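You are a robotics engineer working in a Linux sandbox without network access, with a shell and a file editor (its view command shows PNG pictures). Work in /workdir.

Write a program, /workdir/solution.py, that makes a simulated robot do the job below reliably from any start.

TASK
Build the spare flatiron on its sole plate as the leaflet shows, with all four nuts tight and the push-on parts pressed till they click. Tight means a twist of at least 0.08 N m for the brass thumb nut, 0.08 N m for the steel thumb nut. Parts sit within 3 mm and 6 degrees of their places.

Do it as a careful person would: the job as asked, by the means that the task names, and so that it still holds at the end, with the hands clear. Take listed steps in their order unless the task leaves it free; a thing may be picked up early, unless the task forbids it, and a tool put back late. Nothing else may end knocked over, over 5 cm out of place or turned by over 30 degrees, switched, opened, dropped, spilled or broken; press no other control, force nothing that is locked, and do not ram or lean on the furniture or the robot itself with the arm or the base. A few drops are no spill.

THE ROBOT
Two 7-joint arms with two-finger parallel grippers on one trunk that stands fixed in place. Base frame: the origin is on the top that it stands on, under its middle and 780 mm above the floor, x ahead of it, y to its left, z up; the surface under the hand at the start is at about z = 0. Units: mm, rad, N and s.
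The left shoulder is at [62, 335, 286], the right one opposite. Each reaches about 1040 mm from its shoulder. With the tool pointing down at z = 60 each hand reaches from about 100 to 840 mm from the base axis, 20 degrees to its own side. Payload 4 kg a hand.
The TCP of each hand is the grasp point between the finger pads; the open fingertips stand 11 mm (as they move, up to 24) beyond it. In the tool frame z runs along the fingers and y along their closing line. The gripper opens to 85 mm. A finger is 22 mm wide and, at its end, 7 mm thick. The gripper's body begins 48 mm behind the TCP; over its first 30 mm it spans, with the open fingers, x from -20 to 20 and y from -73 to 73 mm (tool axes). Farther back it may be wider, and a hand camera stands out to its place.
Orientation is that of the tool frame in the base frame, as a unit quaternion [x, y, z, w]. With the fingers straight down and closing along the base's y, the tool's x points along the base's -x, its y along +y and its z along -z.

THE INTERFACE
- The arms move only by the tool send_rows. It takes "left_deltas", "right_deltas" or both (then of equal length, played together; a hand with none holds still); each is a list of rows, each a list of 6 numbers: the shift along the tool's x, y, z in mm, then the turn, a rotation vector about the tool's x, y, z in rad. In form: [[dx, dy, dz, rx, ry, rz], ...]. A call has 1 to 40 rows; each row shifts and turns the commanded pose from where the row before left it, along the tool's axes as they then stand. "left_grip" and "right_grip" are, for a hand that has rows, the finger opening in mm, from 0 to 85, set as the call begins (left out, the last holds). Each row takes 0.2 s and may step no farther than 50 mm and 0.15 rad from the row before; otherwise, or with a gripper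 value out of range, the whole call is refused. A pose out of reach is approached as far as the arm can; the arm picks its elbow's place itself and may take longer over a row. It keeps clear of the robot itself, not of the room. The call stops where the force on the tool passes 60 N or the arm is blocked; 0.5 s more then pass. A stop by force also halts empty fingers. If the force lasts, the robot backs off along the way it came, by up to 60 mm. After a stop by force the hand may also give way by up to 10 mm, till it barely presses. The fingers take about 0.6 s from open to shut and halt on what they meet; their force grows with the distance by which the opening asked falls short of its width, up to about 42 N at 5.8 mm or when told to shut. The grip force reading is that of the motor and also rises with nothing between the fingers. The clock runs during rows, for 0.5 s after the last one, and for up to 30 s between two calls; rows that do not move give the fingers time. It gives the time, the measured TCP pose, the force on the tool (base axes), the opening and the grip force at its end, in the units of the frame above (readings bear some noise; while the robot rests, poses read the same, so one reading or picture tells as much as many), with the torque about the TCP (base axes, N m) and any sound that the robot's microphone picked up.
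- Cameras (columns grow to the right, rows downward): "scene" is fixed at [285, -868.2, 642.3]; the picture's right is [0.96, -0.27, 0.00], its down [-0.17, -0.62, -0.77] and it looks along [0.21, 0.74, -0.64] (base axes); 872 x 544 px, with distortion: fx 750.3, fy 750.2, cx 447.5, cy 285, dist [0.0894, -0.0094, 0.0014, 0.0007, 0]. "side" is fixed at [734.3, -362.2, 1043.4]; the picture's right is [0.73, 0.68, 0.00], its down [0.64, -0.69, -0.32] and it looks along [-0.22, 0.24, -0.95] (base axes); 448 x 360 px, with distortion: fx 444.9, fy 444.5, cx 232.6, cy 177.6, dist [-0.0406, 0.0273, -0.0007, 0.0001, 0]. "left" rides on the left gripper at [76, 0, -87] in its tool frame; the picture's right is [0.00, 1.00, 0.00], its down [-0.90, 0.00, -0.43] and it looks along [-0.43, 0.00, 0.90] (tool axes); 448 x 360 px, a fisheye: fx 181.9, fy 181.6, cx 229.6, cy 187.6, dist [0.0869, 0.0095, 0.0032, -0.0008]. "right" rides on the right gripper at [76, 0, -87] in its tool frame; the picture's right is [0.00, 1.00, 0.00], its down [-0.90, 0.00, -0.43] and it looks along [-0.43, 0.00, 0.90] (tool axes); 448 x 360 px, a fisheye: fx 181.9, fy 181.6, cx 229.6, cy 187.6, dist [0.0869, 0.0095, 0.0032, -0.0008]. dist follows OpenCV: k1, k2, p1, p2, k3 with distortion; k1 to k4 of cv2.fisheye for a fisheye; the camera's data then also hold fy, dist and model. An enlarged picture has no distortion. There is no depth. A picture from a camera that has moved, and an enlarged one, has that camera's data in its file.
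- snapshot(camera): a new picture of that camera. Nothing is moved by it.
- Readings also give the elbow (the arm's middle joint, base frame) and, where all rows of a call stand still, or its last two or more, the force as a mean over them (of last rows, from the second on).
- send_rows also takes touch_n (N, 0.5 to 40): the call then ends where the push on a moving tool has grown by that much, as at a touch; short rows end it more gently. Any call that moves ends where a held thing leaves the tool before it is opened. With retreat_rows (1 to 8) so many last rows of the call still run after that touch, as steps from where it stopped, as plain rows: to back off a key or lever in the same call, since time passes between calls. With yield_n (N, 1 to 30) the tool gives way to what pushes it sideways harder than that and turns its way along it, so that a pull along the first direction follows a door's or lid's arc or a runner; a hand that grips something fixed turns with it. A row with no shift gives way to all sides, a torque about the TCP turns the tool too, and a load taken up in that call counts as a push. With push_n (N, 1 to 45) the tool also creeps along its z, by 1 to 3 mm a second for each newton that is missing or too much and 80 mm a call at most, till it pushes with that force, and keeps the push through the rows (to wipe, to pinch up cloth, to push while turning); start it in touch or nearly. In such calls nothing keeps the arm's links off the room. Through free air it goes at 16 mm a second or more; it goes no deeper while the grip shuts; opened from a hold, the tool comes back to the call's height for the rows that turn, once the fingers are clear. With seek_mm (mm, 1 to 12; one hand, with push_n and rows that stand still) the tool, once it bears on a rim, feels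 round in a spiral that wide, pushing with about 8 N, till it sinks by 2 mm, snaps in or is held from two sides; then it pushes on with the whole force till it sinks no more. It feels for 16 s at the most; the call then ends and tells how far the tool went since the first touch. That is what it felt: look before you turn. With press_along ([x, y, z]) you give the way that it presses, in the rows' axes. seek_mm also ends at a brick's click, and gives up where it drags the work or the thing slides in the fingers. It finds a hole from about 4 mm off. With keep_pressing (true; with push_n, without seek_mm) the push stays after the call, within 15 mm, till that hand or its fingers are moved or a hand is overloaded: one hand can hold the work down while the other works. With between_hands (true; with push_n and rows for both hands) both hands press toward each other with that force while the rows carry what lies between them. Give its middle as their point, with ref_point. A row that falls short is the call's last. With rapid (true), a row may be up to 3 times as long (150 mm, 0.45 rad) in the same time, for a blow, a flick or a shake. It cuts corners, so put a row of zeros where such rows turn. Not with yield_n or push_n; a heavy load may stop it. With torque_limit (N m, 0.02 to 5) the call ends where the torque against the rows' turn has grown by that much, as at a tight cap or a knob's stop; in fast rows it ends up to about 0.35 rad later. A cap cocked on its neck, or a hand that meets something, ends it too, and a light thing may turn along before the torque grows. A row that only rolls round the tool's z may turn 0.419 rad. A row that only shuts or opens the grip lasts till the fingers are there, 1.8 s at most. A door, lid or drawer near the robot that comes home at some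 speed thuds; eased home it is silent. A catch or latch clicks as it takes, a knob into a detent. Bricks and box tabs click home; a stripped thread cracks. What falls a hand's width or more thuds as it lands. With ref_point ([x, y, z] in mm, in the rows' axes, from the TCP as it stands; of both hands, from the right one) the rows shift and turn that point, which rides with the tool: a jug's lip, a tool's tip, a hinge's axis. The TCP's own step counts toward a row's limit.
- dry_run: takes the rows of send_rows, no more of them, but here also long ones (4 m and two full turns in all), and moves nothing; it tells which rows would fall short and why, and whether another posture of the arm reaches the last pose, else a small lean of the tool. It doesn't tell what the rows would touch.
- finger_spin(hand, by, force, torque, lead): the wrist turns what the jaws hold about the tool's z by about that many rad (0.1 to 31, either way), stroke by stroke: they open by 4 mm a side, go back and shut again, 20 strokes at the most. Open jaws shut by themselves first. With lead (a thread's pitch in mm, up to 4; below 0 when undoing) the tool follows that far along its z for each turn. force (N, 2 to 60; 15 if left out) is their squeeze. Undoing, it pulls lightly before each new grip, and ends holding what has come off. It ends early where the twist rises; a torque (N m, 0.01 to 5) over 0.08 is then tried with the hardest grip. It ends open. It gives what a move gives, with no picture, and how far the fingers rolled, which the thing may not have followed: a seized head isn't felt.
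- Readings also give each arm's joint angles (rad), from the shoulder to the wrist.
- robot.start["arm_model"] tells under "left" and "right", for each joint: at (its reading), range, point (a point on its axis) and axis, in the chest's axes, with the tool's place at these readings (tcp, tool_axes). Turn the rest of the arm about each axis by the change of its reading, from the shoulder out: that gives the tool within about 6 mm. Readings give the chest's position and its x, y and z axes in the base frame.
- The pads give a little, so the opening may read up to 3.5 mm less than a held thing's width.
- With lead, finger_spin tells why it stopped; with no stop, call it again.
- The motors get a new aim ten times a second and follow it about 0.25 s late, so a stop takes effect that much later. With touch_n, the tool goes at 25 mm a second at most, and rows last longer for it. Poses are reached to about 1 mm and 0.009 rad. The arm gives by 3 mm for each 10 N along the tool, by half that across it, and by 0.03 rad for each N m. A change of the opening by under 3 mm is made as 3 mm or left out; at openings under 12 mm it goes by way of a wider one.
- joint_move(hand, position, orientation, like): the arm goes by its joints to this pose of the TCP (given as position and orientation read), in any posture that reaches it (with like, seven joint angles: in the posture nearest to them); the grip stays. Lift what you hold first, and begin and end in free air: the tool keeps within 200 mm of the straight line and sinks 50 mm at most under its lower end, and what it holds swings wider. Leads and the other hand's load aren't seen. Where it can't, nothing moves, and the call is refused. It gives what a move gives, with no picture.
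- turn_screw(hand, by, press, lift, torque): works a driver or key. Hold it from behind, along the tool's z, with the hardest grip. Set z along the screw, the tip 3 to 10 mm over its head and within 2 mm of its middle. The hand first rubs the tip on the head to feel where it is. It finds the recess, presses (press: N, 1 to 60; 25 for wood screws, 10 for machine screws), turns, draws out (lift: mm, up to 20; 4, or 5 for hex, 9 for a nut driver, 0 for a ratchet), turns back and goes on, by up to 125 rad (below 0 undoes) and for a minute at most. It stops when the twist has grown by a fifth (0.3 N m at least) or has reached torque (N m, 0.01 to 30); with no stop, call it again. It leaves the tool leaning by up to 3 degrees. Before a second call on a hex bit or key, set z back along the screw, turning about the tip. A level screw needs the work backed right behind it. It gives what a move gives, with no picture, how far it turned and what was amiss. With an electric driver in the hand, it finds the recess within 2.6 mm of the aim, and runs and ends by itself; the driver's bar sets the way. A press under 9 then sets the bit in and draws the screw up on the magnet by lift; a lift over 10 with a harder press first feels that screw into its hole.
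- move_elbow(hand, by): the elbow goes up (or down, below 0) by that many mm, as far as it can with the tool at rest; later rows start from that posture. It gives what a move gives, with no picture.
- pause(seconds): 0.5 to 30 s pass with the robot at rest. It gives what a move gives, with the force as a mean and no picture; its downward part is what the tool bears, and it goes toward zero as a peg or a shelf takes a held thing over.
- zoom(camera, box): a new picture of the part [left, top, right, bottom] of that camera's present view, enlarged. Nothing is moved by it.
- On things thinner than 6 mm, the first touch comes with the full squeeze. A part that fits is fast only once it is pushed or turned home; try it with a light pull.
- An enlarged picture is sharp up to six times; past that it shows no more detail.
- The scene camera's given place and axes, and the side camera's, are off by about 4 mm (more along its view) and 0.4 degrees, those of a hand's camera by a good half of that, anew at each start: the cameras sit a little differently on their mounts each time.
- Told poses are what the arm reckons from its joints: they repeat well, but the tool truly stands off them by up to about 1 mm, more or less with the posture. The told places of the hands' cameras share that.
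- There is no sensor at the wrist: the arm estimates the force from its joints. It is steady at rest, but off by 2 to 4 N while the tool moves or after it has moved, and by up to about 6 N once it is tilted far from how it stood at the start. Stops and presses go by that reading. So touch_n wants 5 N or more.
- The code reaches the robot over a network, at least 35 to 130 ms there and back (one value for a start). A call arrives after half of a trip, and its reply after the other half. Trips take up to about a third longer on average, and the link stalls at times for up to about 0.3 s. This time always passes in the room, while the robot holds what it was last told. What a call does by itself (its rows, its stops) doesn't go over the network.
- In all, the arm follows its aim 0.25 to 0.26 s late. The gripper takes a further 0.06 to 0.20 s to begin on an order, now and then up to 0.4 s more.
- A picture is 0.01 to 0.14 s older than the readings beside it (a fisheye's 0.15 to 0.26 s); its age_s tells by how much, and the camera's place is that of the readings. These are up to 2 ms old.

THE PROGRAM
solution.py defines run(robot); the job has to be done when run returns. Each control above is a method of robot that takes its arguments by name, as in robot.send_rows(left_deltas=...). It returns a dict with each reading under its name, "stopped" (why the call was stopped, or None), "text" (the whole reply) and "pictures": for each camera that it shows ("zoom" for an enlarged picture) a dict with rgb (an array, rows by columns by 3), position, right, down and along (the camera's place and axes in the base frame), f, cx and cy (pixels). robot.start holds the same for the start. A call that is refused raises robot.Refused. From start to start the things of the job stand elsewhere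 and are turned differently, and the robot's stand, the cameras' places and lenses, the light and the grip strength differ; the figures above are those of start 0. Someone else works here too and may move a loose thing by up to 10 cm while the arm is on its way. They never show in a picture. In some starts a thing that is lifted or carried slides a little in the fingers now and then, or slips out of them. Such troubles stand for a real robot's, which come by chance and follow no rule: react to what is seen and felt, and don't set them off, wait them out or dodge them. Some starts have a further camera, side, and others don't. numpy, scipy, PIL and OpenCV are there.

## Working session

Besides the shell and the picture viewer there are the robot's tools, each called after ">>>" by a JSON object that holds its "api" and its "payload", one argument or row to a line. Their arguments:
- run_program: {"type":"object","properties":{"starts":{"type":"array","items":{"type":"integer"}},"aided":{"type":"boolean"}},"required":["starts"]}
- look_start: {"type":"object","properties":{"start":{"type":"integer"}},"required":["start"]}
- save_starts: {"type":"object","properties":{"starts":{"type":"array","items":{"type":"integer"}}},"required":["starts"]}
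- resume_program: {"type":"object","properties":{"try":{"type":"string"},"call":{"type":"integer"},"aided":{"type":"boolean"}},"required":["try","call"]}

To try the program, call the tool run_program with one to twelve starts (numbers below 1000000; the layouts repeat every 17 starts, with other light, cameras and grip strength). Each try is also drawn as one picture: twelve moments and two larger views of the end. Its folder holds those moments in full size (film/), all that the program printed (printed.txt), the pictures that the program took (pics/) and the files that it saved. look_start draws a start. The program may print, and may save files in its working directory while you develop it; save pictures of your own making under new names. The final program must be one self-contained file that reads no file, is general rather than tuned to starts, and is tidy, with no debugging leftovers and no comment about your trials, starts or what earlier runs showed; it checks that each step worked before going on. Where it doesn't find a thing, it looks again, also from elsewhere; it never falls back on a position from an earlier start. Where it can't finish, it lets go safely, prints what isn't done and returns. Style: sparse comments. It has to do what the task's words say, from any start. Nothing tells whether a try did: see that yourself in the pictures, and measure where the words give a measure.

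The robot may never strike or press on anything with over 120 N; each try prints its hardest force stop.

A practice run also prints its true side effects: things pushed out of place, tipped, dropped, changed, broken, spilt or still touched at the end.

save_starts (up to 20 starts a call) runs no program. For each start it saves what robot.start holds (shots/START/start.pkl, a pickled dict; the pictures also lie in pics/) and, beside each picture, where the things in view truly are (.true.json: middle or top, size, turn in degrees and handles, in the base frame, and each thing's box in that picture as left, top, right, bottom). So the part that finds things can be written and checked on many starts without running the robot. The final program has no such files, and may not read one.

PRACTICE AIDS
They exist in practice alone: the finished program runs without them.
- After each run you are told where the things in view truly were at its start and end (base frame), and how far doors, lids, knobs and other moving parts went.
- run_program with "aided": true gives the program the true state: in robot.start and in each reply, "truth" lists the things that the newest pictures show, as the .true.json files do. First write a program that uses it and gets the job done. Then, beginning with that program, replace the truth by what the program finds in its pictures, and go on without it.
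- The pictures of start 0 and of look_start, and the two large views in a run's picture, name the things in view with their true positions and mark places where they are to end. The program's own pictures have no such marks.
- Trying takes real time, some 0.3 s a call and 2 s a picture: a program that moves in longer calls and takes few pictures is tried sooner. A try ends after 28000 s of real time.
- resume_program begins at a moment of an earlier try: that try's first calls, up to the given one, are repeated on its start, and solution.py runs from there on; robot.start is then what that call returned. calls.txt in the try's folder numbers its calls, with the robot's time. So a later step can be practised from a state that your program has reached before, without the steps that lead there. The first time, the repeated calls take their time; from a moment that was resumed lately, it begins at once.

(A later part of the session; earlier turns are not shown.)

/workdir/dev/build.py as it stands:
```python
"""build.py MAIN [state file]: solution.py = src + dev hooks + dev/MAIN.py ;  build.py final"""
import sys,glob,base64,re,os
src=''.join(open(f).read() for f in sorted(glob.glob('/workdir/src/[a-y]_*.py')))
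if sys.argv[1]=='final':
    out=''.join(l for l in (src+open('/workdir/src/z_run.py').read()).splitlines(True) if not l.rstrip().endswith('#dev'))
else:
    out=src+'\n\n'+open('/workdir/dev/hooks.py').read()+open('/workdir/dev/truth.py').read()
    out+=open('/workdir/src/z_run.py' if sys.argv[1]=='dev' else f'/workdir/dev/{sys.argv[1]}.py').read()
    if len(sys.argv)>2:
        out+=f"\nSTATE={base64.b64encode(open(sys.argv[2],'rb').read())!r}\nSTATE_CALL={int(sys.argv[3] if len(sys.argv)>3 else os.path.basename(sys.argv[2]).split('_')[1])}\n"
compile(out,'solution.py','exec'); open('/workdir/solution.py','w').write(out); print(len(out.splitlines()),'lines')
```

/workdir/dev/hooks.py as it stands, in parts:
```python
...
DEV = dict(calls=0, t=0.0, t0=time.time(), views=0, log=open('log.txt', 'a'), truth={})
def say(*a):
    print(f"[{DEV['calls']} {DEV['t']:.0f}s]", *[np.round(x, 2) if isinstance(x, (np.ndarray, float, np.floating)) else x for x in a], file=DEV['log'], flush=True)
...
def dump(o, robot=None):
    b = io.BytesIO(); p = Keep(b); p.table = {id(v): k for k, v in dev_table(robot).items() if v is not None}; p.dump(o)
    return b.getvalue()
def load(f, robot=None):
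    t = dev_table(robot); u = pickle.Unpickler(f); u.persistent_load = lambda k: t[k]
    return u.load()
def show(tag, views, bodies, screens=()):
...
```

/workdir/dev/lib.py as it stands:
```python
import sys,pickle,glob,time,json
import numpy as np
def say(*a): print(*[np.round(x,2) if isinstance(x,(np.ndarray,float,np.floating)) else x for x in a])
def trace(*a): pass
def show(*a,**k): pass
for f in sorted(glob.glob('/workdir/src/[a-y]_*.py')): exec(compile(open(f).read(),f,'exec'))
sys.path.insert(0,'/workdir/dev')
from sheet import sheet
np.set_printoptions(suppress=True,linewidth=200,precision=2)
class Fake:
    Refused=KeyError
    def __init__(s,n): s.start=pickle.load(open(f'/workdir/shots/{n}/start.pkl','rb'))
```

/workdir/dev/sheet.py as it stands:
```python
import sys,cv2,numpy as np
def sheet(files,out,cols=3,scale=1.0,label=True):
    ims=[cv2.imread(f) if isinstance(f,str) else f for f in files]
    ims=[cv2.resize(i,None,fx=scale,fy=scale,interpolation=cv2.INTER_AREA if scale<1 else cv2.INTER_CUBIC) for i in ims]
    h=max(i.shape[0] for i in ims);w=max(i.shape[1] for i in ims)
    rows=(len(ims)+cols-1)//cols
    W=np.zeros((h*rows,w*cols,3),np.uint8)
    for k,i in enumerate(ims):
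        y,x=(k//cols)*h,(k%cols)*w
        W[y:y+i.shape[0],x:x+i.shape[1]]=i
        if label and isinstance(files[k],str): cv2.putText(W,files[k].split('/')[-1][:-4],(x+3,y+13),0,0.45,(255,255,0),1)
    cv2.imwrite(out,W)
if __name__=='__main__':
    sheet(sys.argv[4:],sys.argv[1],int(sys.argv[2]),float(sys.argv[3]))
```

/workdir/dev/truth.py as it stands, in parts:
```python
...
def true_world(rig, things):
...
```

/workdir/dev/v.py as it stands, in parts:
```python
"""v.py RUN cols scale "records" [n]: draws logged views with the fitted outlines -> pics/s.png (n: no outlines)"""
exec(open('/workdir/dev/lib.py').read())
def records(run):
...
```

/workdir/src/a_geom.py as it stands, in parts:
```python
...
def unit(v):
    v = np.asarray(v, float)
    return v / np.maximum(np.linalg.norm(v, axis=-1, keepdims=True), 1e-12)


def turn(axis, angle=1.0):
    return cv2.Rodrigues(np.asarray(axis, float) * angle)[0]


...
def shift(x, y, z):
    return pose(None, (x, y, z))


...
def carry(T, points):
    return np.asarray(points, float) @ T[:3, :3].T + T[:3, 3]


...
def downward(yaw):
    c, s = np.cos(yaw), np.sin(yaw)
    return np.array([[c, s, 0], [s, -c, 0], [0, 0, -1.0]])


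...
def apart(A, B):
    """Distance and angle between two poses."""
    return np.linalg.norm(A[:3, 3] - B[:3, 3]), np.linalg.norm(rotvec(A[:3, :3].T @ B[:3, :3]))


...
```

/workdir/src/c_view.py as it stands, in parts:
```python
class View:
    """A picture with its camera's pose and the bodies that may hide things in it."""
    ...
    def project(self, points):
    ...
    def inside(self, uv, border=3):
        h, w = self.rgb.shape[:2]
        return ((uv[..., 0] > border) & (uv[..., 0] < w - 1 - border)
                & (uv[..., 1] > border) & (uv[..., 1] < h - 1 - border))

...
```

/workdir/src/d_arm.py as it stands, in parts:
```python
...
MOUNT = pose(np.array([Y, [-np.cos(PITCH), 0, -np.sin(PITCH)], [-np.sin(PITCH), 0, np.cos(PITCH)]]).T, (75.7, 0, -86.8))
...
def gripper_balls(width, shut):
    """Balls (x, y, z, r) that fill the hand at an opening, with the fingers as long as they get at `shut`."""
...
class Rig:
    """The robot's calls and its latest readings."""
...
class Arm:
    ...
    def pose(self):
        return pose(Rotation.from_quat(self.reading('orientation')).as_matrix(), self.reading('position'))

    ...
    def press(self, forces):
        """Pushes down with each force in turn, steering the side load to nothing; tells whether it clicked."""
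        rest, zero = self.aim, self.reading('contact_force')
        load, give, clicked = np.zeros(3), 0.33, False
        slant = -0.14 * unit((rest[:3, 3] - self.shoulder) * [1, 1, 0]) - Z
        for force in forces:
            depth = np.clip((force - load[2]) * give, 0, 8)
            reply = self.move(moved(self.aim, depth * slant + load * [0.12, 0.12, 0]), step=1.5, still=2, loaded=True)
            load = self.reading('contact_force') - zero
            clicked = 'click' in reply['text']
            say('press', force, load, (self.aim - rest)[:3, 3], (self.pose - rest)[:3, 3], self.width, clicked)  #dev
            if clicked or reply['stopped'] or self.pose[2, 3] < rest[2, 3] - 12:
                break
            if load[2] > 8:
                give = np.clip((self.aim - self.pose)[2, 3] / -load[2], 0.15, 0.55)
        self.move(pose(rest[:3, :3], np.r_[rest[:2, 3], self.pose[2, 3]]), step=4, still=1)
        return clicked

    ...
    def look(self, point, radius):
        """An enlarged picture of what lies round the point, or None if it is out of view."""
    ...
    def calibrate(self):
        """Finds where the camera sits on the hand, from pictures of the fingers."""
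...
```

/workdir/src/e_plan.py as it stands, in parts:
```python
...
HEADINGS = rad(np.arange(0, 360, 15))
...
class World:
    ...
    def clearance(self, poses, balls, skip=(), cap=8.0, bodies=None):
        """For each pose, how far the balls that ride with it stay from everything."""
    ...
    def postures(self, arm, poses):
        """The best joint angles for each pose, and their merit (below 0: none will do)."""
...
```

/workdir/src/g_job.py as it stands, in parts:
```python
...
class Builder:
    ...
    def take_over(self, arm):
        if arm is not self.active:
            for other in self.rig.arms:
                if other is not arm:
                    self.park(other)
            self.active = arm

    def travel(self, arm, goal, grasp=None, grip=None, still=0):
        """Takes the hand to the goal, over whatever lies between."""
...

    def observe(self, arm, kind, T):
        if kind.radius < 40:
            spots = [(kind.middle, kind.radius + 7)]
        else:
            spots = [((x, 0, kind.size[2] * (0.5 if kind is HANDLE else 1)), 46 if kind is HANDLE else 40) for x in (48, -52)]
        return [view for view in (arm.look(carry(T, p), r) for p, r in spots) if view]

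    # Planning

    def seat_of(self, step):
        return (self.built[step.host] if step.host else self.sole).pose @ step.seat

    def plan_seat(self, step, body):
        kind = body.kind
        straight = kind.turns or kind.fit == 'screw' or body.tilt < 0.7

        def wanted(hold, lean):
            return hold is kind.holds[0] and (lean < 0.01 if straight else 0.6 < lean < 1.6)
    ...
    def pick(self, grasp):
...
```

View /workdir/pics/s.png

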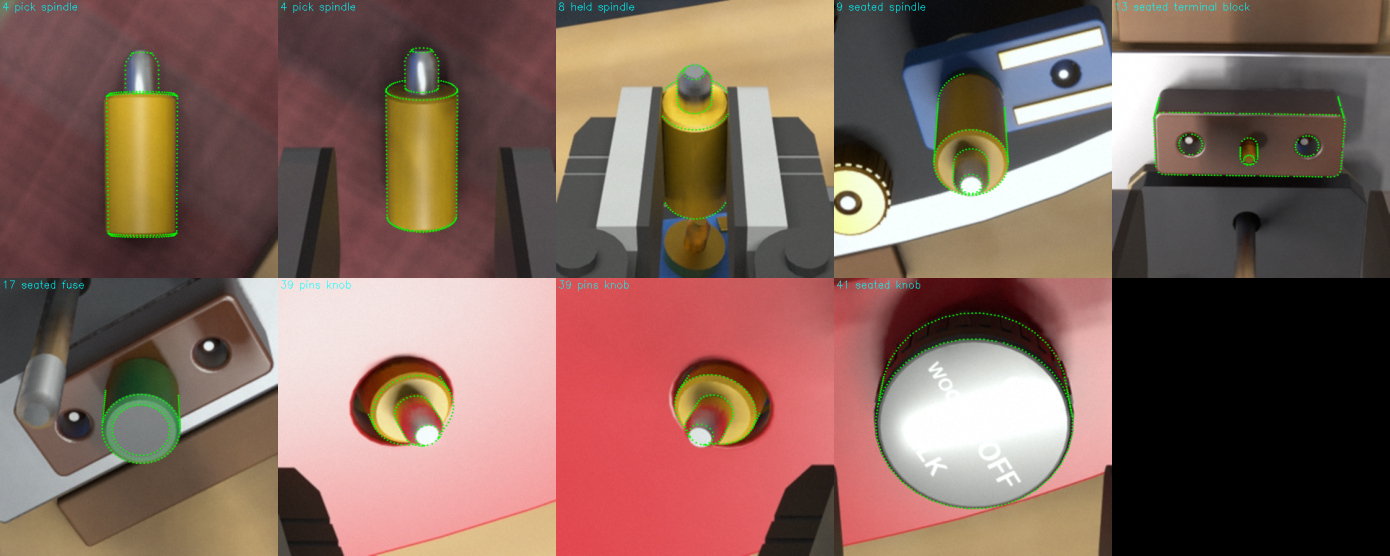

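```bash
cd /workdir && ls shots/0/pics shots/2/pics; python3 dev/sheet.py pics/s.png 4 0.46 $(for n in 1 2 3 4 5 6 7 8 9 10 11 12 13 14 15 16; do ls shots/$n/pics/*scene.png; done); python3 - <<'E'
import pickle,numpy as np
for n in range(17):
    s=pickle.load(open(f'/workdir/shots/{n}/start.pkl','rb')); p=s['pictures']
    print(n,list(p),np.round(p['scene']['position']),np.round(p['scene']['along'],2),p['scene']['rgb'].shape[:2],round(p['scene']['f']),s['right_position'],s['left_position'])
E
```

```text
shots/0/pics:
000_left.json
000_left.png
000_left.true.json
000_right.json
000_right.png
000_right.true.json
000_scene.json
000_scene.png
000_scene.true.json
000_side.json
000_side.png
000_side.true.json

shots/2/pics:
000_left.json
000_left.png
000_left.true.json
000_right.json
000_right.png
000_right.true.json
000_scene.json
000_scene.png
000_scene.true.json
000_side.json
000_side.png
000_side.true.json
0 ['scene', 'right', 'left', 'side'] [ 285. -868.  642.] [ 0.21  0.74 -0.64] (544, 872) 750 [375.0, -265.7, 344.3] [451.6, 86.5, 323.5]
1 ['scene', 'right', 'left', 'side'] [ 399. -974.  373.] [ 0.15  0.95 -0.27] (544, 872) 750 [505.7, -309.4, 305.3] [448.6, 101.2, 305.5]
2 ['scene', 'right', 'left', 'side'] [ 807. -209. 1052.] [-0.33  0.14 -0.94] (544, 872) 692 [469.7, -415.6, 248.2] [375.9, -9.3, 277.6]
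3 ['scene', 'right', 'left', 'side'] [ 865. -239. 1029.] [-0.37  0.15 -0.91] (544, 872) 750 [457.8, -428.4, 249.8] [458.0, 40.5, 256.4]
4 ['scene', 'right', 'left', 'side'] [ 148. -799.  634.] [ 0.41  0.69 -0.6 ] (544, 872) 652 [461.9, -423.9, 354.5] [447.9, 102.1, 287.1]
5 ['scene', 'right', 'left', 'side'] [ 112. -759.  692.] [ 0.43  0.63 -0.65] (544, 872) 661 [494.4, -419.6, 305.1] [542.1, 37.7, 281.4]
6 ['scene', 'right', 'left', 'side'] [ 228. -701.  800.] [ 0.26  0.59 -0.76] (544, 872) 662 [490.9, -471.9, 322.9] [542.9, -20.1, 314.9]
7 ['scene', 'right', 'left', 'side'] [1222.  -88.  841.] [-0.7  -0.06 -0.72] (544, 872) 709 [405.0, -609.2, 346.4] [375.8, -19.1, 335.0]
8 ['scene', 'right', 'left', 'side'] [ 692. -191. 1161.] [-0.19  0.09 -0.98] (544, 872) 734 [443.9, -442.9, 292.1] [493.0, 526.8, 269.3]
9 ['scene', 'right', 'left', 'side'] [ 151. -762.  678.] [ 0.41  0.64 -0.65] (544, 872) 645 [447.9, -538.3, 252.8] [543.2, 3.4, 292.2]
10 ['scene', 'right', 'left', 'side'] [ 171. -965.  345.] [ 0.41  0.88 -0.25] (544, 872) 750 [448.9, -438.0, 260.9] [376.8, -7.8, 351.3]
11 ['scene', 'right', 'left', 'side'] [1159.  -25.  841.] [-0.67 -0.03 -0.74] (544, 872) 642 [404.9, -363.2, 279.7] [542.1, 35.0, 304.6]
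12 ['scene', 'right', 'left', 'side'] [ 603. -311. 1064.] [-0.1   0.2  -0.97] (544, 872) 679 [405.9, -361.0, 293.8] [541.4, 44.7, 341.3]
13 ['scene', 'right', 'left', 'side'] [1303.   88.  691.] [-0.77 -0.21 -0.61] (544, 872) 682 [480.8, -525.8, 260.7] [543.4, -11.2, 290.4]
14 ['scene', 'right', 'left', 'side'] [ 594. -941.  642.] [-0.    0.84 -0.55] (544, 872) 750 [437.6, -322.3, 294.2] [456.3, 61.1, 280.0]
15 ['scene', 'right', 'left', 'side'] [1243.  254.  663.] [-0.72 -0.37 -0.59] (544, 872) 635 [432.5, -453.8, 343.2] [542.8, 21.2, 289.3]
16 ['scene', 'right', 'left', 'side'] [1213.  -55.  825.] [-0.69 -0.08 -0.72] (544, 872) 651 [501.5, -528.8, 288.6] [451.6, -86.5, 295.0]
```

View /workdir/pics/s.png

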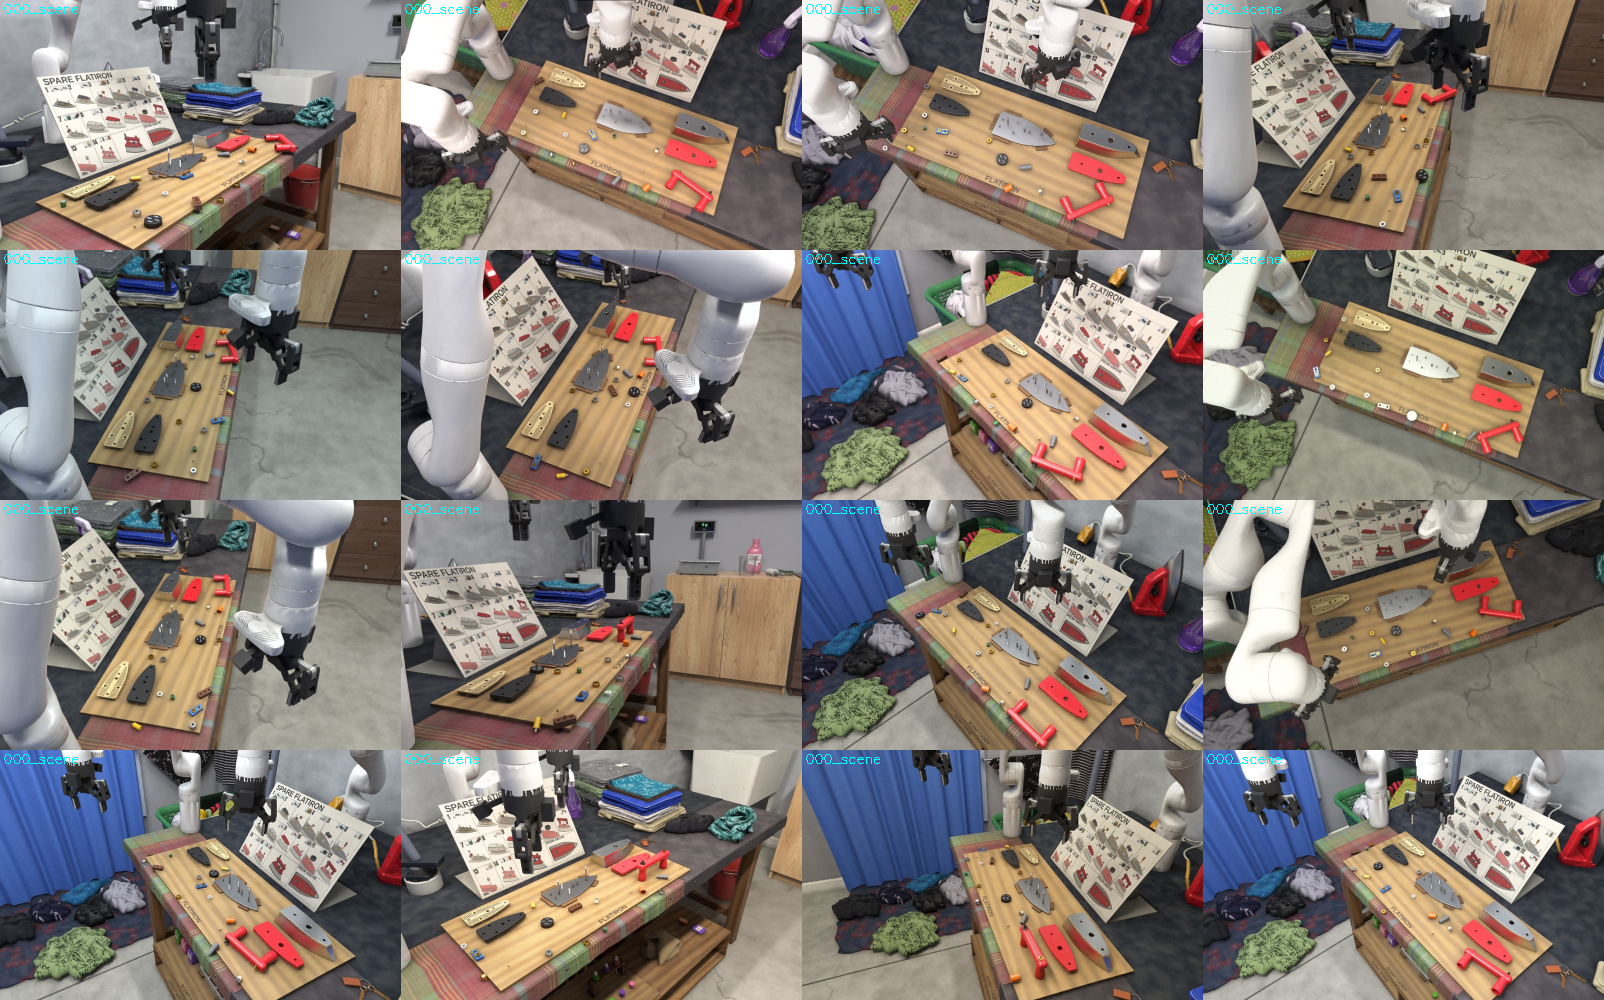

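```bash
cd /workdir && cat > /tmp/b1.py <<'E'
exec(open('/workdir/dev/lib.py').read()); exec(open('/workdir/dev/truth.py').read())
def given_views(reply):
    return [View(p, pose(np.array([p[k] for k in ('right', 'down', 'along')]).T, p['position'])) for p in reply['pictures'].values()]
ims=[]
for n in (0,3,5,8,12,15):
    s=Fake(n).start; V=given_views(s)
    xs=np.arange(0,1100,4.); ys=np.arange(-600,500,4.)
    G=np.stack([*np.meshgrid(xs,ys,indexing='ij'),np.full((len(xs),len(ys)),9.)],-1)
    tot=0;cnt=0
    for v in V:
        uv=v.project(G); im=v.pick(v.rgb,uv); ok=v.inside(uv)&((G-v.eye)@v.camera[:3,2]>0)
        h=cv2.cvtColor(im.astype(np.float32)/255,cv2.COLOR_RGB2HSV)
        w=(h[...,0]>22)&(h[...,0]<55)&(h[...,1]>.25)&(h[...,1]<.75)&ok
        tot=tot+w;cnt=cnt+ok
        ims.append((im*ok[...,None])[...,::-1].copy())
    ims.append(np.repeat((255*tot/np.maximum(cnt,1)).astype('u1')[...,None],3,2))
sheet(ims,'/workdir/pics/s.png',10,0.55)
E
python3 /tmp/b1.py
```

```text
(no output)
```

View /workdir/pics/s.png

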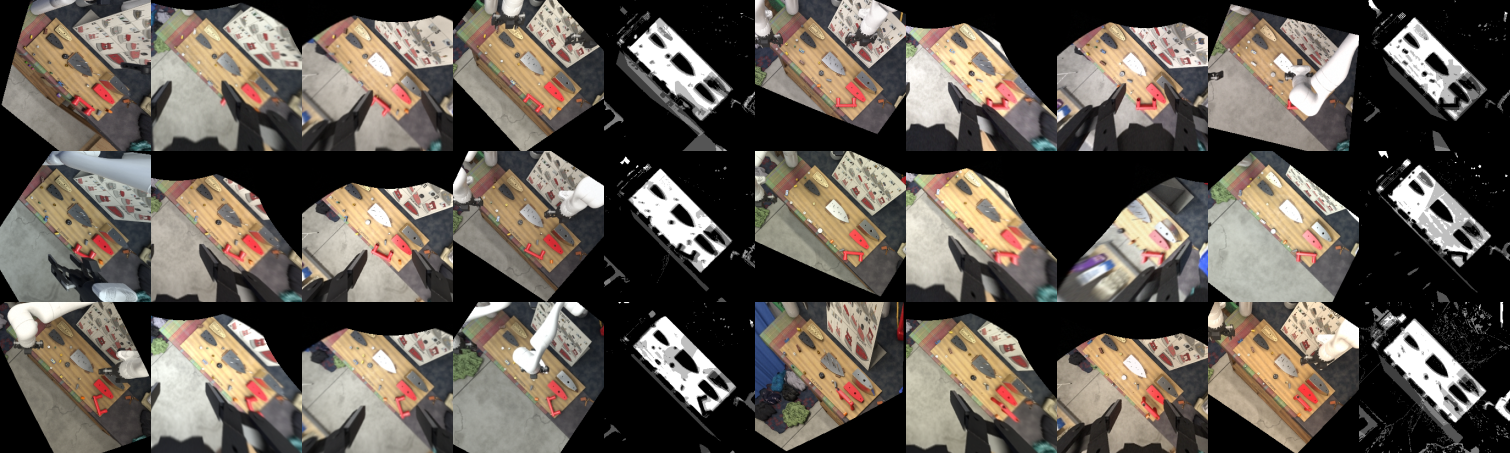

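```bash
cd /workdir && python3 - <<'E'
import re
s=open('src/g_job.py').read()
s=s.replace('''    # Planning

''','''    def stereo(self, point, radius, distance):
        """Two enlarged pictures of the place, from well apart."""
        leans = [turn(turn(Z, a) @ X, tilt) for tilt in (0.15, 0.35, 0.55) for a in HEADINGS[::2]]
        poses = np.array([pose(L @ downward(a), point) for L in leans for a in HEADINGS[::2]]) @ shift(-20, 0, -distance)
        poses = poses[self.world.clearance(poses, gripper_balls(85, 0), cap=20) > 15]
        rays = unit((poses @ MOUNT)[:, :3, 3] - point)
        slant = np.arccos(rays[:, 2])
        pairs = 6 * np.minimum(np.arccos(np.clip(rays @ rays.T, -1, 1)), 0.8) - 3 * (slant[:, None] ** 2 + slant ** 2)
        pairs -= 0.5 * np.arccos(np.clip(poses[:, :3, 0] @ poses[:, :3, 0].T, -1, 1))
        options = []
        for arm in self.rig.arms:
            merit = self.world.postures(arm, poses)[1]
            merit = np.where(merit > 0, merit, -99)
            way = np.array([0.3 * apart(arm.aim, T)[1] + apart(arm.aim, T)[0] / 500 for T in poses])
            total = pairs + merit + (merit - way)[:, None]
            options.append((total.max() + 0.6 * (arm is self.active) + 0.6 * (arm is self.rig.arms[0]), arm,
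                            np.unravel_index(total.argmax(), total.shape)))
        merit, arm, pair = max(options, key=lambda o: o[0])
        views = []
        if merit > -50:
            self.take_over(arm)
            for T in poses[list(pair)]:
                self.travel(arm, T, grip=85, still=3)
                views.append(arm.look(point, radius))
        return views

    # Planning

''')
open('src/g_job.py','w').write(s)
s=open('src/d_arm.py').read()
s=s.replace("'click' in reply['text']","'snap' in reply['text']")
open('src/d_arm.py','w').write(s)
E
cat > dev/x3.py <<'E'
def run(robot):
    rig = Rig(robot)
    B = true_world(rig, robot.start['truth'])
    for arm in rig.arms: arm.calibrate()
    for x in (-330, -110, 110, 330):
        for y in (70, -110) if x in (-330, 110) else (-110, 70):
            t = DEV['t']
            views = B.stereo(carry(B.world.board.pose, (x, y, 0)), 125, 235)
            say(x, y, B.active.side, [v.eye - carry(B.world.board.pose, (x, y, 0)) for v in views], DEV['t'] - t)
            show(f'tile {x} {y}', views, [])
    pickle.dump((DEV['truth'], B.world.board.pose), open('truth.pkl', 'wb'))
E
python3 dev/build.py x3
```

```text
1556 lines
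```

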